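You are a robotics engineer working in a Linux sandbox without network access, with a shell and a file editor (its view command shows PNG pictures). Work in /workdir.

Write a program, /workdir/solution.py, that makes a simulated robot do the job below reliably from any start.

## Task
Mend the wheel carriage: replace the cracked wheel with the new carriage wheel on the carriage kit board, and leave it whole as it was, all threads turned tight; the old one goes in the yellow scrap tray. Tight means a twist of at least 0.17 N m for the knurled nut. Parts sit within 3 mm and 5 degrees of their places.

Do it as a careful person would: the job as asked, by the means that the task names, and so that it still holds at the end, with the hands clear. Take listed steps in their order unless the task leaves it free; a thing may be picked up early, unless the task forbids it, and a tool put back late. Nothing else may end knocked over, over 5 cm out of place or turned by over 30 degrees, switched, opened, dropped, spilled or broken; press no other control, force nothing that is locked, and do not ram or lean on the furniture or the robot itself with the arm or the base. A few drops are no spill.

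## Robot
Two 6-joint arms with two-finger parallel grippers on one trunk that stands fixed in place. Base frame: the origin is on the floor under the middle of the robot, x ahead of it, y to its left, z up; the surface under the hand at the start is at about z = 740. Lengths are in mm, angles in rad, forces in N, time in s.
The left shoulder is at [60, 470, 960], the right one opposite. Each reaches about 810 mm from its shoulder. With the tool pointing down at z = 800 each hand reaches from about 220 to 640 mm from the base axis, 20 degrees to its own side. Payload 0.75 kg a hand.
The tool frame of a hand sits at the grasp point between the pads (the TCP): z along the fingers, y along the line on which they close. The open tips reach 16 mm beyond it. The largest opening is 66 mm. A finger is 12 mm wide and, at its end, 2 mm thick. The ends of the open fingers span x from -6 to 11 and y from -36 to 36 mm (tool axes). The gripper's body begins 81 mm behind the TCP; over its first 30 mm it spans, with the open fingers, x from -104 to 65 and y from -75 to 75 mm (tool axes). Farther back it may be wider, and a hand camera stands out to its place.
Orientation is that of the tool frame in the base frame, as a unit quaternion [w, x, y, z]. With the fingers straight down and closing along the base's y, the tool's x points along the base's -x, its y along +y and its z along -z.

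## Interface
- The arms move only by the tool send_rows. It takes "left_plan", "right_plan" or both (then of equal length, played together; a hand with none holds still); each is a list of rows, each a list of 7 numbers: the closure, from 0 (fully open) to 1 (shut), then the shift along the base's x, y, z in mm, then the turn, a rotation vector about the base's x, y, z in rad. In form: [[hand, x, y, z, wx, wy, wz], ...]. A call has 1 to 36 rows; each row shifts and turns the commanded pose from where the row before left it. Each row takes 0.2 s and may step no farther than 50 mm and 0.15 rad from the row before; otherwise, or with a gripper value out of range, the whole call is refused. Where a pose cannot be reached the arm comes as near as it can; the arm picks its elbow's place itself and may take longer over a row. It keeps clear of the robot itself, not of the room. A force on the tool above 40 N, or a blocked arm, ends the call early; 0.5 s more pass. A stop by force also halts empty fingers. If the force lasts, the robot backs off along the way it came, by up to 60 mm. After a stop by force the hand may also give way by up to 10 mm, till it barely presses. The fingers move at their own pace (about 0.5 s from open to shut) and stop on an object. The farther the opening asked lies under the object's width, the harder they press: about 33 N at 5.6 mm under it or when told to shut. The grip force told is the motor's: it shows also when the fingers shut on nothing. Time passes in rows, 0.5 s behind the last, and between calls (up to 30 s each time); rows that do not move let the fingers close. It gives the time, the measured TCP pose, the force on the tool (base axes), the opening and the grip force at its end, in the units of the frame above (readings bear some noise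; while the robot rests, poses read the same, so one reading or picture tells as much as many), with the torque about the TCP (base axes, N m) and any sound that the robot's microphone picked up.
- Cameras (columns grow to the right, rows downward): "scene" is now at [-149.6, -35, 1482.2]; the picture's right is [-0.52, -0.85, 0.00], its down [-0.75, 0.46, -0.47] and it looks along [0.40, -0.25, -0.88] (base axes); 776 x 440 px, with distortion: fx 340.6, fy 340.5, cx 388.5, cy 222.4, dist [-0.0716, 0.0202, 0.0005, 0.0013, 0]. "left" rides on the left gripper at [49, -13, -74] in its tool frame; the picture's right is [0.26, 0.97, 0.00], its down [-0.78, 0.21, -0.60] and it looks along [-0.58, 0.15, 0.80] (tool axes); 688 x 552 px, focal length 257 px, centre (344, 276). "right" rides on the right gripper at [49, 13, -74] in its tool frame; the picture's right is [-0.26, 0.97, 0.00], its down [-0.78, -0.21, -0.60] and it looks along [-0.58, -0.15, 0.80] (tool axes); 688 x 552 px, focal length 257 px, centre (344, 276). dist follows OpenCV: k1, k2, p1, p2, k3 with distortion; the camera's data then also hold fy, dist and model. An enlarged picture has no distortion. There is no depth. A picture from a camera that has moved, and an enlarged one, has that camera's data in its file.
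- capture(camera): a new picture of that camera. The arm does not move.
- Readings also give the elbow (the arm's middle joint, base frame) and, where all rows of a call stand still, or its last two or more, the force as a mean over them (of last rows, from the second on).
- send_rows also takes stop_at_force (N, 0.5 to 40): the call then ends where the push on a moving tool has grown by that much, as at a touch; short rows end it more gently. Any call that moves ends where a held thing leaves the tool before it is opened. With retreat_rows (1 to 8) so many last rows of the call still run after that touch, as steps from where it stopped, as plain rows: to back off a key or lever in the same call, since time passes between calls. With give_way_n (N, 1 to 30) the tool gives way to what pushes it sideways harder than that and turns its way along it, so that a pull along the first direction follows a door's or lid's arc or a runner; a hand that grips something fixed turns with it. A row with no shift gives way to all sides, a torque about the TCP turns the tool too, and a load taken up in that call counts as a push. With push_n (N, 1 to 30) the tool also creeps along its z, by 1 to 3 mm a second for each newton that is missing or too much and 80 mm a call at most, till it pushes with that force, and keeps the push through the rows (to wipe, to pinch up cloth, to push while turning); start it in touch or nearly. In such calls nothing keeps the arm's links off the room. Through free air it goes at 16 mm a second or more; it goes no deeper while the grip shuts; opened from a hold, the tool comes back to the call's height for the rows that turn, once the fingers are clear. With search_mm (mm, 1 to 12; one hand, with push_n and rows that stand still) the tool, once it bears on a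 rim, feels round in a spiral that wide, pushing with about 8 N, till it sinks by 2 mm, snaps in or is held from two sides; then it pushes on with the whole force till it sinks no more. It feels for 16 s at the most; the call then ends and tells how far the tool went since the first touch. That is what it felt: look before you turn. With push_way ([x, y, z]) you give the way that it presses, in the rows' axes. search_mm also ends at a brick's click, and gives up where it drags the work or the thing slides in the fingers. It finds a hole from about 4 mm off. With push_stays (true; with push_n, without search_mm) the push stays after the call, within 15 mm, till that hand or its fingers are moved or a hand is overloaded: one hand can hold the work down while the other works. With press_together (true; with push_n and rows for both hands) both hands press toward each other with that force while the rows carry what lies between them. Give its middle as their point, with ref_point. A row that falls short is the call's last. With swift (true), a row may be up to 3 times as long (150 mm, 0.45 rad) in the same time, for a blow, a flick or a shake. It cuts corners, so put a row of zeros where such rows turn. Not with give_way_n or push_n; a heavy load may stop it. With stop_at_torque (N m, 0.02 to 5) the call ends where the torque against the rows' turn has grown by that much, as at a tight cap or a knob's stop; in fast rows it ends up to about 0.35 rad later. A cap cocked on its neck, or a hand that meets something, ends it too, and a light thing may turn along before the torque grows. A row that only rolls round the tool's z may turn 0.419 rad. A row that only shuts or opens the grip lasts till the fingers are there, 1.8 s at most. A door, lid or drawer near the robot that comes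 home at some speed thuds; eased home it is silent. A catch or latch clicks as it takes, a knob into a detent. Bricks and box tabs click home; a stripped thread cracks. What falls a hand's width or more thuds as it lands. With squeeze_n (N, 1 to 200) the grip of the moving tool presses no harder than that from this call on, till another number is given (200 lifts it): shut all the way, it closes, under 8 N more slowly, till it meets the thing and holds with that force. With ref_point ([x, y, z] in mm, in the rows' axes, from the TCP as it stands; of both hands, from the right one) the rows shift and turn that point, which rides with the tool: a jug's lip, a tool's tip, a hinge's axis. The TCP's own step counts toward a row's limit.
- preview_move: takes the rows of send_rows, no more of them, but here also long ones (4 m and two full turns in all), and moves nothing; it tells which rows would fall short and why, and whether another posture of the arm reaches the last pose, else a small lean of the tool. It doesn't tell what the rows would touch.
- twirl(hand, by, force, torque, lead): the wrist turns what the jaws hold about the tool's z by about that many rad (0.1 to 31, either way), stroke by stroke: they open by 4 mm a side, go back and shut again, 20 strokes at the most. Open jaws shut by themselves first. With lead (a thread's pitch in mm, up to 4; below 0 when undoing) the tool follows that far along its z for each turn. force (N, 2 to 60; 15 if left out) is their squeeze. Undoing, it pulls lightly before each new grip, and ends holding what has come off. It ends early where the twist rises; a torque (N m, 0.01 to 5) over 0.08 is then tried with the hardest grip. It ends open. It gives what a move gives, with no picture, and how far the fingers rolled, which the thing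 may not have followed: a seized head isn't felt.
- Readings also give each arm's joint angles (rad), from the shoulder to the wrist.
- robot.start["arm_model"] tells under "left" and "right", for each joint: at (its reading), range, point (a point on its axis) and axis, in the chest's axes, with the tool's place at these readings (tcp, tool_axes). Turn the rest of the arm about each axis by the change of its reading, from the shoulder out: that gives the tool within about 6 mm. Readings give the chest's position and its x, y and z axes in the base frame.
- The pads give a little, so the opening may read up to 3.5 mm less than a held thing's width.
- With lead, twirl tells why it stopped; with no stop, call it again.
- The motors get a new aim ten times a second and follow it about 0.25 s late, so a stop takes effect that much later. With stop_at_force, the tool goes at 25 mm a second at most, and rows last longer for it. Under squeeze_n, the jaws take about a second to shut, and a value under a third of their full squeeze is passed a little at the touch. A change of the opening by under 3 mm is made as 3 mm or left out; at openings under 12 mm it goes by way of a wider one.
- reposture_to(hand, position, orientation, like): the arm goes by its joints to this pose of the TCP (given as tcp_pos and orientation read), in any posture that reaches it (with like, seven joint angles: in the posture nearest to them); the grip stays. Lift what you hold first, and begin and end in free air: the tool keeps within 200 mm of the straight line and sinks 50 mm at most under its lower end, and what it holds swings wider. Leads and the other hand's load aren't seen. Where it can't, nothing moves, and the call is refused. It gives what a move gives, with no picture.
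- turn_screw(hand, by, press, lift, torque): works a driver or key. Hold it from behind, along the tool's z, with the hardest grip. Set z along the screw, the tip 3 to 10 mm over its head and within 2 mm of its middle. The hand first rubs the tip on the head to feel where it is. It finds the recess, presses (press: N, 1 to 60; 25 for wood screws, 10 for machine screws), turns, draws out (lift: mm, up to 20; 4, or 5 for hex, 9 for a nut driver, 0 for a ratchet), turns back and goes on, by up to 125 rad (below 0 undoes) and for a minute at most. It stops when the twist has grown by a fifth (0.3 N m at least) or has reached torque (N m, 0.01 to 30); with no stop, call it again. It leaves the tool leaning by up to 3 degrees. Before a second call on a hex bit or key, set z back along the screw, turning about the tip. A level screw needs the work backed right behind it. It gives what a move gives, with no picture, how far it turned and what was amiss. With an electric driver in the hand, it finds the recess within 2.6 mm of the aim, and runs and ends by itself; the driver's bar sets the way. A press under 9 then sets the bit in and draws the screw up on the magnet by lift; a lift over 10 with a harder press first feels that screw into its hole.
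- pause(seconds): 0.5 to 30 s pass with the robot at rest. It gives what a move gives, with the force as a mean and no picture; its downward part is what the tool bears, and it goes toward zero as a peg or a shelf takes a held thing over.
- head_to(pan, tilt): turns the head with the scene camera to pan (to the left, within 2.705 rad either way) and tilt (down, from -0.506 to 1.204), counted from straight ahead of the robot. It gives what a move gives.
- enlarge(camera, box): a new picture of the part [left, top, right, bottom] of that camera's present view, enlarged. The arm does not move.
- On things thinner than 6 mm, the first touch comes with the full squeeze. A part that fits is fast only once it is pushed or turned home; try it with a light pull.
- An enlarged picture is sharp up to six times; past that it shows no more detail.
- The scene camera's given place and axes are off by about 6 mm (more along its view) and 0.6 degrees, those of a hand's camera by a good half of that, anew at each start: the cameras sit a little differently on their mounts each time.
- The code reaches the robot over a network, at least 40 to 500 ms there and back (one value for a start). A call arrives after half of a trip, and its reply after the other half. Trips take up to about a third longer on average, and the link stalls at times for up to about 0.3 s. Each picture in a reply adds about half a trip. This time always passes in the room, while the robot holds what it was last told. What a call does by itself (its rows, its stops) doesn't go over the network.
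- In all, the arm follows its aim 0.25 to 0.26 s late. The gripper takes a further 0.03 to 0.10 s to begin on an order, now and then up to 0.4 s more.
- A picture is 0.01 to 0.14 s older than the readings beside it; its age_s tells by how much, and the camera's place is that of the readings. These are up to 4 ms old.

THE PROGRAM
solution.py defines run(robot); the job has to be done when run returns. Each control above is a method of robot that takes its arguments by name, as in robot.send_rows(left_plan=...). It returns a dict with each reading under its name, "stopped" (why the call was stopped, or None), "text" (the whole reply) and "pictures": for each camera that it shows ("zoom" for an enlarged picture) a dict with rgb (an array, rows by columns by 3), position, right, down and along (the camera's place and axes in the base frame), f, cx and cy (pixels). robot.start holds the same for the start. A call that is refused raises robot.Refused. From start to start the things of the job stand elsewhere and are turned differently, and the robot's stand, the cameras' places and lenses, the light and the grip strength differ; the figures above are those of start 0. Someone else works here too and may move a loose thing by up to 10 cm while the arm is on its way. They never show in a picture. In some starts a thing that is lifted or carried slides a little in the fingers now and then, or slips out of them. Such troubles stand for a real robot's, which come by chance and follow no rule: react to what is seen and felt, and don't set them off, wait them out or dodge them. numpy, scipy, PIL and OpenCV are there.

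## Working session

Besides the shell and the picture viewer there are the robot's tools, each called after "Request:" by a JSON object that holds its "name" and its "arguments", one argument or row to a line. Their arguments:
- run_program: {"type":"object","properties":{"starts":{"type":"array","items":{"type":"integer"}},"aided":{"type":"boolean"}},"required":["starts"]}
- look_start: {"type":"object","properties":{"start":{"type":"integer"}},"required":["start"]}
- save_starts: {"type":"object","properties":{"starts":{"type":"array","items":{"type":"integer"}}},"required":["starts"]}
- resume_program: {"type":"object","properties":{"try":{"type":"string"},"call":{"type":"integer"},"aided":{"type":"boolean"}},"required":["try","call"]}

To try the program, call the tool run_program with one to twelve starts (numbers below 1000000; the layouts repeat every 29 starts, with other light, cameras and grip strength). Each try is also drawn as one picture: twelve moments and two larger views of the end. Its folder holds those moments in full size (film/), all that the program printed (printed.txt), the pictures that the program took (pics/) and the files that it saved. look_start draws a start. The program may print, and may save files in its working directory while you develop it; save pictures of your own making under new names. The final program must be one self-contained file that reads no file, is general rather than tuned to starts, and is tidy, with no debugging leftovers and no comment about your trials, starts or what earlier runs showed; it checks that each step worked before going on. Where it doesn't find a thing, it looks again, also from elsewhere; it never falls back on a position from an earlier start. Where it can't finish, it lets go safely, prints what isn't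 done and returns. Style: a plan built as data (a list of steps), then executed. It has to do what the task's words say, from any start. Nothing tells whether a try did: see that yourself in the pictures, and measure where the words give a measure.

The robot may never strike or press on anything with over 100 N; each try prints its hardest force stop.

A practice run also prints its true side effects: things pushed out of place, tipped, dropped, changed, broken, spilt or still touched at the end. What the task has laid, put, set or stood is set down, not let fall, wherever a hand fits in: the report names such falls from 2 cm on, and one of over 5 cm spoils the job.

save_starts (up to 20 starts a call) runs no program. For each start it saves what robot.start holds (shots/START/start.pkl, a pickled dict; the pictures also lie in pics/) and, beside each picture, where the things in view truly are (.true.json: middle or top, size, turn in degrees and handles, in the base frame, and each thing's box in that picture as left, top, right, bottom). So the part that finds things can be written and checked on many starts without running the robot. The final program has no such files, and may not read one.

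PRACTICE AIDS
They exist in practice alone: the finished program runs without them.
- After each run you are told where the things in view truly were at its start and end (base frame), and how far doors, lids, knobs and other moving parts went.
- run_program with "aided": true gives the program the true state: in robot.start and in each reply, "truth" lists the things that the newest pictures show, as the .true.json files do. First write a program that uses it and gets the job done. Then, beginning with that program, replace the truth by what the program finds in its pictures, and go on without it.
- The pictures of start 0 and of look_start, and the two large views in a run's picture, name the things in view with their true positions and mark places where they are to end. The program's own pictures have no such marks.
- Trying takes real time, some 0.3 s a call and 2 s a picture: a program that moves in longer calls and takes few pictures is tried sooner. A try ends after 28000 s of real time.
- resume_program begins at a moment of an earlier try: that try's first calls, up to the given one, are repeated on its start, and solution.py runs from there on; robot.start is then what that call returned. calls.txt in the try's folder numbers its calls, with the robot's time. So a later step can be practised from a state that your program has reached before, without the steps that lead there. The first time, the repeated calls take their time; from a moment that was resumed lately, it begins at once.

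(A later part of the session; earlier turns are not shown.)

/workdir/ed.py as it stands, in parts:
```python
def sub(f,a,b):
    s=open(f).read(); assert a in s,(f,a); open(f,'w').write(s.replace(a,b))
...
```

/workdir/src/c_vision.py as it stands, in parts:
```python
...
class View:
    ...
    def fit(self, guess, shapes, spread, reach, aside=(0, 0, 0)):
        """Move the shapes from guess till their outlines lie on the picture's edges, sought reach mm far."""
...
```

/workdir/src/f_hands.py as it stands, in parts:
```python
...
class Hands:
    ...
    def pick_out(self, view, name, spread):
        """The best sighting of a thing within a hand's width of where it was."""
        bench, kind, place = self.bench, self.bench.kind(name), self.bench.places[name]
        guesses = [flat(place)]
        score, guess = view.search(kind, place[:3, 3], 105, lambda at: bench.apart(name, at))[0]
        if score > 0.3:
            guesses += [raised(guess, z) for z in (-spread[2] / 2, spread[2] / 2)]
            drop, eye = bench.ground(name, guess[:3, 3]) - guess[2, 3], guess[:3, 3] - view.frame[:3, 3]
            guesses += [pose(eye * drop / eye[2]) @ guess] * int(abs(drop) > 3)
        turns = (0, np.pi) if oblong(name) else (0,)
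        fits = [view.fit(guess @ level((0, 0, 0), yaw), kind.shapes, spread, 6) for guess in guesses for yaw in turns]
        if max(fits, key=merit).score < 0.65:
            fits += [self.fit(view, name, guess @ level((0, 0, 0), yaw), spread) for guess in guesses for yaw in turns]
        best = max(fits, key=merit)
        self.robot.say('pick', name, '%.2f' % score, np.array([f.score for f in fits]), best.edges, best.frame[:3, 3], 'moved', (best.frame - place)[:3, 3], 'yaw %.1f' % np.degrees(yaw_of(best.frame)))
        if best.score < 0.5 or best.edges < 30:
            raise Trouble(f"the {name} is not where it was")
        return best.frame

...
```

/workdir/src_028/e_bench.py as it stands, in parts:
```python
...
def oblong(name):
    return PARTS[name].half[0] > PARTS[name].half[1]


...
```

```bash
cd /workdir && cat src/g_job.py
```

```text
# ---------------------------------------------------------------- the job

STROKE, WRENCH, NUT_FREE, TIGHT = 2.85, 0.47, 39.0, 0.2
HANDLES = [(*stud, 0) for stud in STUDS]


class Job(Hands):
    """The steps of the job; each may be begun again from wherever it broke off."""

    home = worker = None

    def draw_near(self):
        """Choose the arm for the work and move the carriage to where it reaches both nuts with ease."""
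        bench = self.bench
        self.use(self.worker or self.nearest("carriage"))
        self.find("carriage")
        place = bench.places["carriage"]
        able = [arm for arm in self.arms if arm is self.arm or arm.span(place[:3, 3]) < FULL_REACH]
        spots = {arm: bench.free_spot("carriage", place, [arm], EASY_REACH, HANDLES) for arm in able}
        if self.worker is None:
            self.home = place
            self.worker = min(able, key=lambda arm: spots[arm][0] + 50 * (arm is not self.nearest("new wheel")))
        self.use(self.worker)
        self.robot.say('worker', self.worker.side, spots[self.worker][0], self.home[:3, 3], spots[self.worker][1][:3, 3])
        if spots[self.worker][0] > 15:
            self.take("carriage")
            self.put(spots[self.worker][1])
            self.see("carriage")

    def set_aside(self):
        name, aside = self.held, pose((0, np.sign(self.arm.shoulder[1]) * 60, 0))
        turns = (0, -0.4, 0.4, -0.8, 0.8) if oblong(name) else (0,)
        self.put(self.bench.free_spot(name, aside @ self.place(name), [self.arm], EASY_REACH + 10, turns=turns)[1])
        self.see(name)

    def wrench(self, way, **options):
        """Turn the held nut a little and slowly, with the carriage pressed on the board so that it stays."""
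        arm = self.arm
        arm.press(6)
        stopped = arm.roll(arm.aim[5] + way * WRENCH, 0.06, **options)["stopped"]
        self.robot.say('wrenched', '%.2f' % arm.joints[5], arm.force, arm.torque, options, bool(stopped))
        return bool(stopped)

    def stroke(self, way, warily=False):
        """Turn the held nut as far as the wrist goes; tell whether it stuck."""
        arm = self.arm
        arm.press(7 if warily else 3)
        stopped = arm.roll(way * STROKE, 0.16 if warily else 0.41, stop_at_torque=0.12)["stopped"]
        self.robot.say('rolled', '%.2f' % arm.joints[5], arm.force, arm.torque)
        return bool(stopped)

    def regrip(self, way):
        arm, name = self.arm, self.held
        arm.press(0)
        self.release()
        if arm.adrift:
            self.close_in(name, -way * STROKE)
        else:
            arm.roll(-way * STROKE)
            self.centre_on(name, -way * STROKE)
        self.robot.say(self.robot.tr('plate', 'nut'))

    def comes_off(self, name):
        """Pull lightly on the held nut, and tell whether it has left its thread."""
        arm = self.arm
        arm.press(0)
        start = arm.tool[2, 3]
        for _ in range(3):
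            if arm.tool[2, 3] < start + 5:
                arm.nudge(np.array([0, 0, 7.0]), free=False)
        self.see("carriage")
        if self.on_carriage(name)[2] > NUT_FREE + 2.5:
            return True
        self.lower(self.place(name)[2, 3] + start - arm.tool[2, 3])
        return False

    def take_off_nut(self, name):
        self.use(self.worker)
        if name not in self.bench.fitted:
            return self.find(name)
        self.close_in(name, STROKE)
        stuck = True
        for stroke in range(16):
            height = self.on_carriage(name)[2]
            self.pinch(name)
            if stuck and height < NUT_SEAT + 2.5:
                self.wrench(-1)
            stuck = self.stroke(-1)
            if (height > NUT_FREE - 0.9 or stroke >= 6) and self.comes_off(name):
                self.lift()
                return self.set_aside()
            self.regrip(-1)
        raise Trouble(f"the {name} does not come off")

    def take_off_cover(self):
        self.use(self.worker)
        if "cover" not in self.bench.fitted:
            return self.find("cover")
        self.take("cover")
        self.set_aside()

    def single_out_wheel(self):
        """Tell the cracked wheel from the sound ones by its pale, chipped tyre."""
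        bench = self.bench
        self.use(self.worker)
        view = self.find("carriage")
        tyres = [at(bench.places["carriage"], ring(10.3, WHEEL_SEAT + 11, pin)) for pin in PINS]
        darkness = colour_classes(view.sample(view.pixels(tyres)))["dark"].mean(axis=1)
        self.robot.say('dark', darkness)
        if np.diff(np.sort(darkness))[0] < 0.2:
            raise Trouble("no wheel looks cracked")
        bench.seats["cracked wheel"] = bench.seats["new wheel"] = (*PINS[np.argmin(darkness)], WHEEL_SEAT)
        bench.fitted["cracked wheel"] = pose(bench.seats["cracked wheel"])

    def pass_to(self, arm):
        """Get the held part level into that arm's fingers, if need be by way of the board."""
        name = self.held
        if arm is not self.arm or tilt_of(self.grasp) > 0.1:
            self.put(self.bench.free_spot(name, self.place(name), [self.arm, arm], FULL_REACH - 8)[1])
            self.use(arm)
            self.take(name)

    def fetch(self, name):
        self.use(self.arm_for(name, FULL_REACH))
        self.take(name)
        self.pass_to(self.worker)

    def arm_for(self, name, reach):
        return self.worker if self.worker.span(self.place(name)[:3, 3]) < reach else self.nearest(name)

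    def scrap_wheel(self):
        name, bench = "cracked wheel", self.bench

        def floor():
            tray = bench.places["tray"][:3, 3]
            return pose(tray + (self.arm.shoulder - tray) * [1, 1, 0] * 8 / self.arm.span(tray) + [0, 0, TRAY_FLOOR])

        if bench.gap("tray", self.place(name)[:3, 3]) > 0:
            self.use(self.arm_for(name, FULL_REACH))
            self.take(name)
            self.pass_to(self.arm_for("tray", FULL_REACH + 70))
            self.find("tray", lambda: self.hand_for(raised(floor(), 36)))
            self.put(floor())
        view = self.find("tray")
        score, place = view.search(IN_TRAY, floor()[:3, 3], 55, lambda at: bench.gap("tray", at) < -8)[0]
        self.robot.say('in tray', score, (place - bench.places[name])[:3, 3])
        if score < 0.3:
            raise Trouble("the cracked wheel is not in the tray")
        del bench.places[name]

    def fit_part(self, name, height):
        if name not in self.bench.fitted:
            self.fetch(name)
            self.slip_on(height)
            self.release()
            self.arm.nudge(np.array([0, 0, 22.0]))
        else:
            self.use(self.worker)
            self.find(name)
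        self.see(name)

    def put_on_nut(self, name):
        if name in self.bench.fitted:
            self.use(self.worker)
            self.close_in(name, -STROKE)
            self.pinch(name)
        else:
            self.fetch(name)
            self.slip_on(NUT_FREE, -STROKE)
        for stroke in range(14):
            stuck = self.stroke(1, warily=stroke >= 6 or self.on_carriage(name)[2] < NUT_SEAT + 2)
            self.regrip(1)
            if stuck and self.on_carriage(name)[2] < NUT_SEAT + 2:
                return
            self.pinch(name)
        raise Trouble(f"the {name} does not run down")

    def tighten(self, name):
        """Turn a nut till the fingers slip on it, then prove the twist that it bears."""
        self.use(self.worker)
        if norm((self.arm.tool - self.grip_pose(name))[:3, 3]) > 5:
            self.close_in(name, -STROKE)
        for _ in range(4):
            for _ in range(2):
                self.pinch(name)
                self.wrench(1)
                self.regrip(1)
            self.pinch(name)
            if self.wrench(1, stop_at_torque=TIGHT):
                self.arm.press(0)
                return self.release()
            self.regrip(1)
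        raise Trouble(f"the {name} does not bear {TIGHT} N m")

    def put_back(self):
        """Stand the carriage where it stood."""
        bench = self.bench
        self.use(self.worker)
        self.find("carriage")
        moved = inverse(self.home) @ bench.places["carriage"]
        if norm(moved[:2, 3]) > 12 or abs(yaw_of(moved)) > 0.15:
            self.take("carriage")
            self.put(self.home)
            self.see("carriage")

    def check_and_leave(self):
        self.use(self.worker)
        self.find("carriage")
        self.arm.grip(FULL_GAP)
        for name in NUTS:
            self.see(name)
            self.robot.say('final', name, self.on_carriage(name))
        self.park(self.arm)

    def let_go(self):
        """Free the hand of what it holds."""
        name, arm = self.held, self.arm
        if arm.gap < 5 or self.on_post():
            self.release()
            if name in self.bench.places:
                self.bench.places[name][2, 3] = BOARD
        else:
            self.lift()
            self.set_aside()

    def recover(self):
        if self.held:
            self.let_go()
        self.survey()


PLAN = [("survey the board", Job.survey),
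        ("bring the carriage within reach", Job.draw_near),
        ("take off the first nut", Job.take_off_nut, "first nut"),
        ("take off the second nut", Job.take_off_nut, "second nut"),
        ("take off the cover", Job.take_off_cover),
        ("single out the cracked wheel", Job.single_out_wheel),
        ("put the cracked wheel in the scrap tray", Job.scrap_wheel),
        ("fit the new wheel", Job.fit_part, "new wheel", WHEEL_SEAT),
        ("put the cover back", Job.fit_part, "cover", COVER_SEAT),
        ("put the first nut back", Job.put_on_nut, "first nut"),
        ("tighten the first nut", Job.tighten, "first nut"),
        ("put the second nut back", Job.put_on_nut, "second nut"),
        ("tighten the second nut", Job.tighten, "second nut"),
        ("stand the carriage where it stood", Job.put_back),
        ("look the work over and take the hands away", Job.check_and_leave)]
```

```bash
cd /workdir && cat lib.py ed.py t26.py sm.sh hs.py sh.sh tt.py mv.py ov2.py; ls runs | tail -40
```

```text
import glob,json,pickle,time
for f in sorted(glob.glob('/workdir/src/*.py')): exec(compile(open(f).read(),f,'exec'))
np.set_printoptions(precision=2,suppress=True,linewidth=220)
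def pic(f):
    p=json.load(open(f[:-4]+'.json')); p['rgb']=cv2.imread(f)[...,::-1].copy(); return p
def camera_of(p): return pose(p['position'],turn(turn_of(np.array([p['right'],p['down'],p['along']]).T)))
def draw(view,frame,shapes,im=None):
    if im is None: im=np.clip(view.image[...,::-1],0,255).astype(np.uint8).copy()
    m=view.match(frame,shapes,3)
    if len(m):
        uv=view.pixels(at(frame,m[:,:3])); r=((uv-m[:,5:7])*m[:,3:5]).sum(1)
        for u,e,w in zip(uv,r,m[:,7]): cv2.circle(im,tuple(np.round(u).astype(int)),1,(0,255,0) if abs(e)<1.5 and w>.2 else (255,0,255),-1)
    return im
def grid(ims,cols,f,k=1):
    ims=[cv2.resize(i,None,fx=k,fy=k,interpolation=cv2.INTER_AREA) for i in ims]; H=max(i.shape[0] for i in ims); W=max(i.shape[1] for i in ims)
    ims=[cv2.copyMakeBorder(i,0,H-i.shape[0],0,W-i.shape[1],0) for i in ims]
    while len(ims)%cols: ims.append(ims[0]*0)
    cv2.imwrite(f,np.vstack([np.hstack(ims[i:i+cols]) for i in range(0,len(ims),cols)]))
def truth(s,name,k=0):
    for c in('scene','right','left'):
        t=[t for t in json.load(open(f'/workdir/shots/{s%29}/pics/000_{c}.true.json'))['things'] if t['name']==name and 'centre' in t and (name!='carriage wheel' or t['centre'][2]<769)]
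        if t: return t[k]
def state(run,tag):
    d=sorted(glob.glob(f'/workdir/runs/{run}*'),key=len)[0]; st=pickle.loads(pickle.load(open(d+'/states.pkl','rb'))[tag]); j=object.__new__(Job); j.bench=Bench(); vars(j.bench).update(st['bench']); j.arms=[]
    for x in st['arms']:
        a=object.__new__(Arm); vars(a).update(x); j.arms.append(a)
    for k,v in st['job'].items(): setattr(j,k,j.arms[v[1]] if isinstance(v,tuple) and v[:1]==('ARM',) else v)
    return j
def looks(run):
    """call number -> picture file"""
    d=sorted(glob.glob(f'/workdir/runs/{run}*'),key=len)[0]; tags=sorted((t for t in pickle.load(open(d+'/states.pkl','rb')) if t.startswith('look')),key=lambda t:int(t[4:]))
    fs=sorted(glob.glob(d+'/pics/*_zoom.png'),key=lambda f:int(f.split('/')[-1].split('_')[0])); return {int(t[4:]):f for t,f in zip(tags[::-1],fs[::-1])}
class Fake:
    def __init__(s,f): s.f=f
    def enlarge(s,**k): return {'pictures':{'zoom':pic(s.f)}}
    def say(s,*a): print(*a)
def at_look(run,n):
    j=state(run,'look%03d'%n); j.robot=Fake(looks(run)[n]); return j
def sub(f,a,b):
    s=open(f).read(); assert a in s,(f,a); open(f,'w').write(s.replace(a,b))
def between(f,a,b,new):
    s=open(f).read(); i=s.index(a); j=s.index(b,i) if b else len(s); open(f,'w').write(s[:i]+new+s[j:])
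A,B,C,D,E,F,G=['/workdir/src/'+x for x in('a_head.py','b_arm.py','c_vision.py','d_parts.py','e_bench.py','f_hands.py','g_job.py')]
from lib import *
for r,n,name in(('028_start19',227,'tray'),('028_start19',244,'cracked wheel'),('028_start10',232,'carriage')):
    j=at_look(r,n); v=j.look(); t=time.time()
    try: j.pick_out(v,name,LYING)
    except Trouble as e: print(e)
    print(time.time()-t)
for n in(237,253):
    j=at_look('028_start19',n); j.see('cracked wheel')
#!/bin/bash
# sm.sh RUNNO : troubles and stops of each start
for d in runs/$1_start*; do echo "== $d $(tail -1 $d/dev.txt | cut -c1-40)"; grep -E "TROUBLE|EXC|FAILED|TXT" $d/dev.txt | grep -v "torque grew" | sed 's/the commanded pose is now the measured one//; s/  */ /g' | cut -c1-${2:-150} | head -${3:-8}; done
# hs.py RUNNO : health summary per start
import sys,glob,pickle,re,numpy as np
for d in sorted(glob.glob(f'runs/{sys.argv[1]}_start*')):
    L=open(d+'/dev.txt').read().split('\n'); log=pickle.load(open(d+'/log.pkl','rb'))
    F=[(round(float(np.linalg.norm(e[s+'_wrist_force']))),e['n']) for e in log if e['call']=='send_rows' for s in('left','right') if s+'_plan' in e['args']]
    sc={}
    for l in L:
        if ' see ' in l and 'FAILED' not in l:
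            for k,a,b in re.findall(r'(nut|cover|cracked|new wheel|carriage)(?: wheel)? (\d\.\d\d)/(\d+)',l): sc.setdefault(k[:4],[]).append(float(a))
    pk={}
    for l in L:
        m=re.search(r'pick (\D+) [\d.]+ \[([^\]]*)\]',l)
        if m: pk.setdefault(m.group(1)[-3:] if 'nut' in m.group(1) else m.group(1)[:4],[]).append(max(map(float,m.group(2).split())))
    miss=[]; c=0
    for l in L:
        if ' miss ' in l: c+=1
        if ' lowered ' in l: miss.append(c); c=0
    yaws=[(int(l.split()[0]),float(m.group(1))) for l in L for m in [re.search(r'age plate\[[^\]]*\] y(\S+)',l)] if m]
    jumps=[(b[0],int(b[1]-a[1])) for a,b in zip(yaws,yaws[1:]) if abs(b[1]-a[1])>4]
    w=''.join('S' if l.endswith('True') else 'x' if 'stop_at' in l else '.' for l in L if 'wrenched' in l)
    print(d[9:],re.search(r'worker (\w+)','\n'.join(L)).group(1),'F',max(F),'see',{k:min(v) for k,v in sc.items()},'pick',{k:min(v) for k,v in pk.items()},'miss',miss,'spin',jumps,w,'str',sum('straighten' in l for l in L))
#!/bin/bash
# sh.sh run from to [width] : shortened dev.txt between call numbers
d=$(ls -d runs/$1* | awk '{print length, $0}' | sort -n | head -1 | cut -d' ' -f2)
awk -v a=${2:-0} -v b=${3:-99999} '$1+0>=a && $1+0<=b && $2 ~ /^t/' $d/dev.txt | grep -E "${5:-.}" | sed 's/first nut/n1/g; s/second nut/n2/g; s/carriage/C/g; s/cracked wheel/ow/g; s/new wheel/nw/g; s/urled nut/N/g; s/age plate/P/g; s/  */ /g; s/\[ /[/g; s/ \]/]/g; s/ t[0-9]* / /' | cut -c1-${4:-200}
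# tt.py RUN n [names] : truth of named things at the looks around call n
import sys,glob,pickle
d=sorted(glob.glob(f'runs/{sys.argv[1]}*'),key=len)[0]; n=int(sys.argv[2]); last=None
for e in pickle.load(open(d+'/log.pkl','rb')):
    if n-14<=e['n']<=n+12 and e['call']=='enlarge':
        x=[([int(v) for v in t['centre']],t['yaw'],t['tilt']) for t in e.get('truth',[]) if 'centre' in t and any(k in t['name'] for k in sys.argv[3:])]
        if x!=last: print('  ',e['n'],x)
        last=x
# mv.py RUN.. : resting things that moved while not held
import sys,glob,pickle,numpy as np
for d in sorted(sum((glob.glob(f'runs/{r}_start*') for r in sys.argv[1:]),[])):
    log=pickle.load(open(d+'/log.pkl','rb')); seen={}; tcp=[]; t=0
    for e in log:
        if 'left_tcp_pos' in e:
            t=e['time_s']; tcp+=[(e['n'],np.array(e[s+'_tcp_pos']),e[s+'_grip_force']) for s in('left','right')]
        if e['call']!='enlarge': continue
        T=[x for x in e.get('truth',[]) if 'centre' in x and any(k in x['name'] for k in('nut','cover','wheel','plate','scrap tray')) and 'yellow' not in x['name']]
        for x in T:
            c=np.array(x['centre']); old=seen.setdefault(x['name'],[])
            if c[2]>(768 if 'plate' not in x['name'] else 778): continue
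            near=[o for o in old if np.linalg.norm(o[1]-c)<8]
            if not near:
                held=any(n>=e['n']-7 and g>15 and np.linalg.norm((p-c)[:2])<30 for n,p,g in tcp[-30:])
                first=not old and ('nut' not in x['name'] and 'cover' not in x['name'] and 'cracked' not in x['name'])
                if not held and not first: print(d[5:],e['n'],'t%d'%t,x['name'],c.astype(int),x['tilt'],'from',[o[1].astype(int).tolist() for o in old[-2:]],'hand',min((p for n,p,g in tcp[-2:]),key=lambda p:p[2]).astype(int))
                old.append((e['n'],c))
# ov2.py out scale name run:n ... : overlay of the best pick of a named thing
from lib import *
import sys
ims=[]
for a in sys.argv[3:]:
    r,n,name=a.split(':'); name=name.replace('_',' '); j=at_look(r,int(n)); j.robot.say=lambda*a:0; v=j.look(); k=j.bench.kind(name); p=j.bench.places[name]
    s,g=v.search(k,p[:3,3],105,lambda at:j.bench.apart(name,at))[0]
    f=max([v.fit(x,k.shapes,LYING,6) for x in(flat(p),g)],key=merit); im=draw(v,f.frame,k.shapes)
    for q,c in((g,(255,0,0)),(p,(0,0,255))): cv2.circle(im,tuple(v.pixels(at(q,[0,0,PARTS[name].height])).astype(int)),4,c,-1)
    ims.append(im); print(a,s,g[:3,3],f.score,f.frame[:3,3])
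grid(ims,2,sys.argv[1],float(sys.argv[2]))
019_start13
020_start0
020_start1
020_start16
020_start17
021_start0
021_start1
021_start16
021_start17
022_start0
023_start0
024_start1
024_start13
024_start16
024_start17
025_start1
025_start13
025_start16
025_start17
026_start16
027_start2
027_start3
027_start4
027_start5
027_start6
027_start7
027_start8
027_start9
028_start0
028_start10
028_start11
028_start12
028_start14
028_start15
028_start18
028_start19
028_start20
028_start21
029_start12
030_start12
```

```bash
cd /workdir && python3 t26.py; ./sh.sh 028_start19 220 250 220; python3 ov2.py v/a.png 0.8 028_start19:227:tray
```

```text
pick tray 0.50 [0.31 0.31 0.14 0.14 0.13 0.13 0.32 0.32 0.36 0.36 0.36 0.36] 64 [ 470.03 -297.31  753.55] moved [13.5  -9.93  1.55] yaw -174.1
the tray is not where it was
0.37880611419677734
pick cracked wheel 0.88 [0.39 0.38 0.39 0.92 0.91 0.92] 80 [ 391.45 -369.74  749.41] moved [ 1.7  -0.56 -1.2 ] yaw -136.9
0.07875943183898926
pick carriage 0.60 [0.98 0.74 0.74 0.98 0.75 0.98] 186 [ 482.64 -190.9   753.76] moved [-0.07  0.55  0.89] yaw -89.7
0.1183927059173584
see cracked wheel 0.78/100 [-0.44 -0.35 -0.1 ] [ 0.  -0.1  0.6]
see cracked wheel 0.77/99 [1.15 0.9  0.37] [ 0.  -0.1 -0.2]
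221 see C 0.86/344 [0.56 0.39 0.14] [-0.1 -0.3 0.1] local [0. -19. 15.]
222 pinch ow 22.5 [-0.29 0. 16.9]
224 see ow 0.77/93 [-0.27 -0.43 1.14] [-0.2 -0.2 0.8]
227 pick tray 0.50 [0.31 0.31 0.14 0.14 0.13 0.13] 59 [454.86 -294.21 752.66] moved [-1.66 -6.83 0.66] yaw 96.0
227 TROUBLE the tray is not where it was
229 see ow 0.80/97 [0.08 0. 0.02] [0.1 -0.3 0.4]
231 see ow 0.80/98 [0.28 0.04 -0.61] [0.1 0. -0.3]
234 put ow [1.36 0.23 0.26] [-0.2 -0.2 6.6]
237 see ow 0.39/50 [-1.88 -0.71 -1.38] [-0.1 0.4 -2.3]
242 spot tray [('0.73', [457.0, -287.0]), ('0.42', [436.0, -239.0]), ('0.33', [463.0, -338.0])]
242 spot nw [('0.46', [443.0, -217.0]), ('0.15', [326.0, -313.0]), ('0.14', [329.0, -370.0])]
242 spot C [('0.96', [400.0, -98.0]), ('0.52', [478.0, -191.0]), ('0.50', [376.0, -152.0])]
242 spot n1 [('1.00', [485.0, -119.0]), ('0.62', [602.0, -284.0]), ('0.74', [361.0, -203.0])]
242 spot n2 [('1.00', [365.0, -205.0]), ('0.62', [602.0, -284.0]), ('0.63', [373.0, -358.0])]
242 spot cover [('0.83', [526.0, -212.0]), ('0.58', [517.0, -167.0]), ('0.39', [562.0, -176.0])]
242 spot ow [('0.54', [379.0, -364.0]), ('0.46', [269.0, -173.0]), ('0.42', [269.0, -158.0])]
244 pick ow 0.88 [0.39 0.38 0.39] 34 [389.36 -369.77 750.85] moved [-0.38 -0.59 0.24] yaw -137.6
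244 TROUBLE the ow is not where it was
248 spot tray [('0.73', [457.0, -287.0]), ('0.41', [436.0, -239.0]), ('0.33', [460.0, -338.0])]
248 spot nw [('0.47', [443.0, -217.0]), ('0.15', [326.0, -314.0]), ('0.14', [329.0, -364.0])]
248 spot C [('0.96', [400.0, -98.0]), ('0.52', [478.0, -191.0]), ('0.50', [376.0, -152.0])]
248 spot n1 [('1.00', [485.0, -119.0]), ('0.64', [602.0, -284.0]), ('0.73', [361.0, -203.0])]
248 spot n2 [('1.00', [365.0, -205.0]), ('0.64', [602.0, -284.0]), ('0.64', [373.0, -358.0])]
248 spot cover [('0.83', [526.0, -212.0]), ('0.58', [517.0, -167.0]), ('0.38', [562.0, -176.0])]
248 spot ow [('0.45', [269.0, -148.0]), ('0.52', [379.0, -364.0]), ('0.42', [343.0, -373.0])]
250 pick ow 0.78 [0.74 0.61 0.79] 70 [390.56 -369.57 751.24] moved [0.82 -0.39 0.62] yaw -1.7
250 roll 0.0
028_start19:227:tray 0.5034188032150269 [ 468.52 -299.38  752.  ] 0.31382978723404253 [ 454.86 -294.21  752.66]
```

View /workdir/v/a.png

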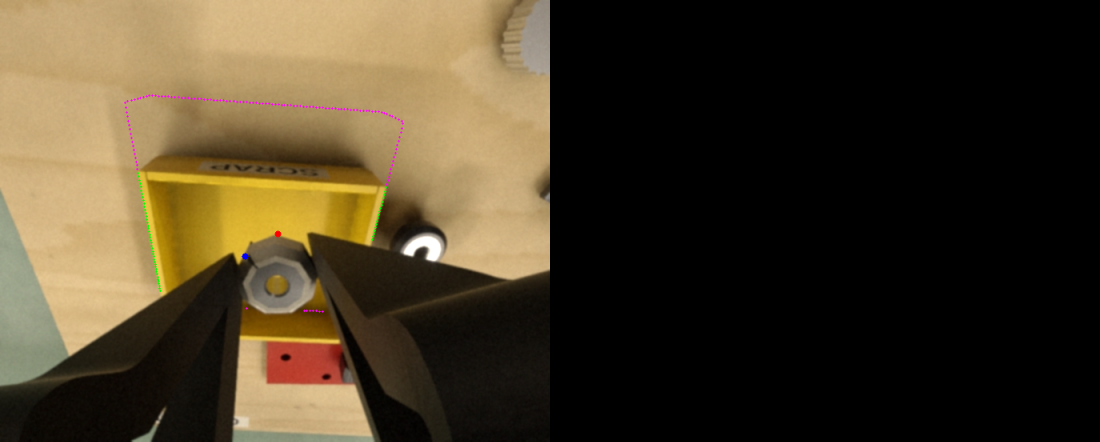

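```bash
cd /workdir && python3 - <<'E'
from ed import *
sub(F,'turns = (0, np.pi) if oblong(name) else (0,)\n        fits = [view.fit(guess @','turns = np.arange(4 if oblong(name) else 1) * np.pi / 2\n        fits = [view.fit(guess @')
E
python3 t26.py; cat t4.py | head -30; python3 tt.py 028_start19 227 tray
```

```text
pick tray 0.50 [0.31 0.09 0.31 0.09 0.14 0.92 0.14 0.92 0.13 0.92 0.13 0.92] 147 [ 475.68 -292.12  752.41] moved [19.16 -4.74  0.41] yaw -84.2
0.12656760215759277
pick cracked wheel 0.88 [0.39 0.38 0.39 0.92 0.91 0.92] 80 [ 391.45 -369.74  749.41] moved [ 1.7  -0.56 -1.2 ] yaw -136.9
0.07873797416687012
pick carriage 0.60 [0.98 0.08 0.74 0.03 0.74 0.02 0.98 0.08 0.75 0.02 0.98 0.08] 186 [ 482.64 -190.9   753.76] moved [-0.07  0.55  0.89] yaw -89.7
0.2354414463043213
see cracked wheel 0.78/100 [-0.44 -0.35 -0.1 ] [ 0.  -0.1  0.6]
see cracked wheel 0.77/99 [1.15 0.9  0.37] [ 0.  -0.1 -0.2]
from lib import *
import sys
for d in sorted(glob.glob('runs/0*')):
    if int(d[5:8])<int(sys.argv[1]) or not glob.glob(d+'/pics/*_zoom.png'): continue
    f=sorted(glob.glob(d+'/pics/*_zoom.png'),key=lambda f:int(f.split('/')[-1].split('_')[0]))[0]; p=pic(f)
    if p['position'][2]<1300: continue
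    j=object.__new__(Job); j.bench=b=Bench(); out=[]
    class R: say=staticmethod(lambda *a: out.append(' '.join(x[0] for x in a[2][:2])))
    j.robot=R; v=View(p,camera_of(p)); b.board,b.board_half=v.wooden_rectangle(np.array([420,-40,BOARD]))
    ok=[j.spot(v,n) for n in FIRST_SOUGHT]; s=int(d.split('start')[1])
    print(d,ok,out,[norm(b.places[n][:2,3]-truth(s,t)['centre'][:2]).round() for n,t in zip(FIRST_SOUGHT,('carriage plate','scrap tray','carriage wheel')) if n in b.places],b.board_half)
   214 [([476, -292, 765], -84.0, 0)]
```

```bash
cd /workdir && for r in 025 027 028; do ./sm.sh $r 130 5 | grep -B1 -E "slip|left the|leaves|stopped" ; done | cut -c1-170; ls runs/028_start12; python3 tt.py 028_start12 425 nut
```

```text
299 t580 TROUBLE the new wheel is not where it should be
634 t1194 TXT send_rows stopped in row 5 (left hand): the held thing left the tool; 
634 t1194 TROUBLE what the fingers held has slipped
calls.txt
dev.txt
film
film.png
log.pkl
pics
printed.txt
solution.py
states.pkl
   418 [([416, -49, 792], -1.0, 0), ([602, -59, 752], 83.0, 90)]
```

```bash
cd /workdir && grep -l "left the tool" runs/*/dev.txt; for r in $(grep -l "left the tool" runs/02[4-9]*/dev.txt); do echo $r; grep -B4 -A14 "left the tool" $r | sed 's/  */ /g' | cut -c1-190 | head -24; done
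```

```text
runs/016_start13/dev.txt
runs/021_start1/dev.txt
runs/027_start4/dev.txt
runs/027_start4/dev.txt
627 t1182 see carriage 0.72/342 [-0.09 0.3 -0.35] [0.4 0.5 0. ]
628 t1184 pinch carriage 13.2 [-0.1 0. 52.44]
630 t1186 see carriage 0.70/319 [-0.62 0.34 -0.24] [ 0.1 0.1 -0. ]
633 t1191 see carriage 0.72/326 [ 0.05 -0.31 0.24] [-0.5 -0.1 0. ]
634 t1194 TXT send_rows stopped in row 5 (left hand): the held thing left the tool; the commanded pose is now the measured one
634 t1194 TROUBLE what the fingers held has slipped
640 t1202 spot tray [('0.87', [342.0, -160.0]), ('0.37', [339.0, -109.0]), ('0.35', [342.0, -211.0])]
640 t1202 spot carriage [('0.86', [393.0, 2.0]), ('0.19', [390.0, -61.0]), ('0.18', [402.0, 65.0])]
642 t1208 pick carriage 0.73 [0.85 0.77 0.76 0.85 0.77 0.85] 314 [388.04 7.47 751.8 ] moved [-2.48 3.78 -0.2 ] yaw -97.5
642 t1208 === step 14 look the work over and take the hands away
644 t1210 pick carriage 0.71 [0.88 0.79 0.8 0.89 0.79 0.88] 316 [387.89 7.49 751.33] moved [-0.15 0.02 -0.47] yaw -97.5
646 t1212 see carriage 0.95/315 [-0.13 0.37 -0.18] [ 0.3 0.8 -0.1] first nut 0.61/44 [-0.21 0.33 -0.03] [-0. -0. -0.1] local [-48.3 -0.26 33.47]
647 t1212 see carriage 0.93/325 [-0.04 -0.02 0.16] [0.1 0.7 0. ] second nut 0.76/38 [-0.15 0.14 -0.75] [-0. -0. 0.1] local [47.88 -0.15 33.02]
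648 t1216 === end
```

```bash
cd /workdir && grep -B6 -A6 "left the tool" runs/021_start1/dev.txt runs/016_start13/dev.txt | sed 's/  */ /g' | cut -c1-200; ./sm.sh 025 130 4;  ./sm.sh 027 130 3 | grep -v "^==" | head -20; ./sm.sh 028 130 2
```

```text
runs/021_start1/dev.txt-70 t122 rolled -2.842866116517833 [-1.6 0.5 7.3] [ 0.06 0.06 -0.08]
runs/021_start1/dev.txt-73 t126 see first nut 0.93/67 [-0.7 0.58 -1.13] [-0.4 -0. 0.1] carriage 0.98/355 [ 0.24 -0.55 -0.19] [ 0.1 -0.1 -0.1] local [-48.78 -1.47 41.4 ]
runs/021_start1/dev.txt-76 t130 see carriage 0.92/337 [-0.48 0.63 0.31] [-0.1 0.2 0.3] first nut 0.84/80 [ 0.04 -0.09 -1.79] [-0. -0. -0.4] local [-47.94 0.07 39.61]
runs/021_start1/dev.txt-77 t132 age plate[435, 78, 776] y-113.0 t0 urled nut[454, 122, 798] y8.0 t0 urled nut[416, 34, 792] y-113.0 t0
runs/021_start1/dev.txt-78 t134 pinch first nut 22.8 [-0.08 0. 20.36]
runs/021_start1/dev.txt-79 t135 pressed [-0.3 0.9 8.1]
runs/021_start1/dev.txt:80 t137 TXT send_rows stopped in row 5 (left hand): the held thing left the tool; the commanded pose is now the measured one
runs/021_start1/dev.txt-80 t137 EXC .py", line 924, in take_off_nut
runs/021_start1/dev.txt- self.stroke(-1, 3)
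runs/021_start1/dev.txt- ~~~~~~~~~~~^^^^^^^
runs/021_start1/dev.txt- File "solution.py", line 906, in stroke
runs/021_start1/dev.txt- stopped = self.arm.roll(way * STROKE, **options)["stopped"]
runs/021_start1/dev.txt- ~~~~~~~~~~~~~^^^^^^^^^^^^^^^^^^^^^^^^^
runs/021_start1/dev.txt- File "solution.py", line 246, in roll
runs/021_start1/dev.txt- return self.send([np.r_[self.aim[:5], part] for part in angles], **options)
runs/021_start1/dev.txt- ~~~~~~~~~^^^^^^^^^^^^^^^^^^^^^^^^^^^^^^^^^^^^^^^^^^^^^^^^^^^^^^^^^^^
runs/021_start1/dev.txt- File "solution.py", line 169, in send
runs/021_start1/dev.txt- raise Trouble(f"the {self.side} arm was stopped: {reply['stopped']}")
runs/021_start1/dev.txt:<run_path>.Trouble: the left arm was stopped: stopped in row 5 (left hand): the held thing left the tool; the commanded pose is now the measured one
runs/021_start1/dev.txt-
--
runs/016_start13/dev.txt-30 t49 pick carriage 0.75 [0.83 0.83 0.92 0.92] 344 [411.23 108.22 752.51] moved [ 0.74 -0.5 0.3 ] yaw -46.6
runs/016_start13/dev.txt-33 t60 see first nut 0.96/78 [-0.35 2.05 -0.37] [-0.1 -0.1 -0.3] carriage 0.97/359 [-0.38 1.6 0.14] [-0.7 -0.1 -0.1] local [-48. -0.02 32.95]
runs/016_start13/dev.txt-35 t63 see first nut 0.92/86 [ 0.35 -0.59 0.01] [-0.1 -0.1 -3.9] carriage 0.96/310 [ 0.3 -0.72 0.05] [-0.9 -0.1 -0.1] local [-47.98 -0.01 33.03]
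runs/016_start13/dev.txt-36 t64 pinch first nut 22.9 [ 0.22 0. 19.6 ]
runs/016_start13/dev.txt-40 t70 see first nut 0.88/80 [-0.51 0.36 -0.51] [-0.1 -0.1 -1.5] carriage 0.91/278 [-0.43 -0.22 0.06] [-0.7 -0.3 -0.7] local [-48.45 0.25 32.57]
runs/016_start13/dev.txt-42 t74 pinch first nut 23.2 [-0.86 0. 18.51]
runs/016_start13/dev.txt:43 t77 TXT send_rows stopped in row 8 (left hand): the held thing left the tool; the commanded pose is now the measured one
runs/016_start13/dev.txt-43 t77 EXC ob,*args)
runs/016_start13/dev.txt- ~~~~~~^^^^^^^^^^^
runs/016_start13/dev.txt- File "solution.py", line 836, in take_off_nut
runs/016_start13/dev.txt- arm.roll(-STROKE)
runs/016_start13/dev.txt- ~~~~~~~~^^^^^^^^^
runs/016_start13/dev.txt- File "solution.py", line 242, in roll
runs/016_start13/dev.txt- return self.send([np.r_[self.aim[:5], part] for part in np.linspace(self.aim[5], angle, count + 1)[1:]])
runs/016_start13/dev.txt- ~~~~~~~~~^^^^^^^^^^^^^^^^^^^^^^^^^^^^^^^^^^^^^^^^^^^^^^^^^^^^^^^^^^^^^^^^^^^^^^^^^^^^^^^^^^^^^^^^
runs/016_start13/dev.txt- File "solution.py", line 166, in send
runs/016_start13/dev.txt- raise Trouble(f"the {self.side} arm was stopped: {reply['stopped']}")
runs/016_start13/dev.txt:<run_path>.Trouble: the left arm was stopped: stopped in row 8 (left hand): the held thing left the tool; the commanded pose is now the measured one
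runs/016_start13/dev.txt-
== runs/025_start1 590 t991 === end
== runs/025_start13 647 t1160 === end
475 t851 TROUBLE the first nut bears only 0.12 N m
== runs/025_start16 630 t992 TROUBLE the second nut bears on
294 t494 see FAILED first nut 0.00/0 [0. 0. 0.] [0. 0. 0.]
294 t494 TROUBLE the first nut is not where it should be
570 t910 TROUBLE the second nut bears only 0.09 N m
630 t992 TROUBLE the second nut bears only 0.38 N m
== runs/025_start17 603 t966 === end
186 t332 see FAILED second nut 0.00/0 [0. 0. 0.] [0. 0. 0.]
186 t332 TROUBLE the second nut is not where it should be
425 t771 see FAILED second nut 0.00/0 [0. 0. 0.] [0. 0. 0.]
425 t771 TROUBLE the second nut is not where it should be
291 t482 see FAILED new wheel 0.03/3 [-2.23 0.65 -0.09] [-0. -0. -0.1]
291 t482 TROUBLE the new wheel is not where it should be
299 t580 see FAILED new wheel 0.00/0 [0. 0. 0.] [0. 0. 0.]
299 t580 TROUBLE the new wheel is not where it should be
634 t1194 TXT send_rows stopped in row 5 (left hand): the held thing left the tool; 
489 t811 see FAILED second nut 0.00/0 [0. 0. 0.] [0. 0. 0.]
489 t811 TROUBLE the second nut is not where it should be
231 t384 TROUBLE the cracked wheel is not where it was
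== runs/028_start0 583 t1095 === end
== runs/028_start10 530 t726 TROUBLE the new wheel does not 
315 t494 TROUBLE the new wheel does not go on
417 t609 TROUBLE the new wheel does not go on
== runs/028_start11 571 t1058 === end
== runs/028_start12 430 t769 TROUBLE the second nut is not w
298 t534 see FAILED first nut 0.04/3 [ 3.73 -1.05 0.23] [0. 0. 0.]
298 t534 TROUBLE the first nut is not where it should be
== runs/028_start14 775 t1460 === end
361 t700 TROUBLE the new wheel does not go on
467 t868 see FAILED cover 0.24/61 [-7.49 5.16 0.38] [-0.2 0. -1.3]
== runs/028_start15 568 t984 === end
319 t548 see FAILED cover 0.96/193 [-0.07 0. 0.09] [ 0. -0.1 -0. ] carriage 0.00/0 [0. 0. 0.] [0. 0. 0.]
319 t548 TROUBLE the carriage is not where it should be
== runs/028_start18 592 t1081 === end
== runs/028_start19 605 t1164 === end
227 t457 TROUBLE the tray is not where it was
244 t488 TROUBLE the cracked wheel is not where it was
== runs/028_start20 620 t1032 === end
== runs/028_start21 591 t1148 === end
```

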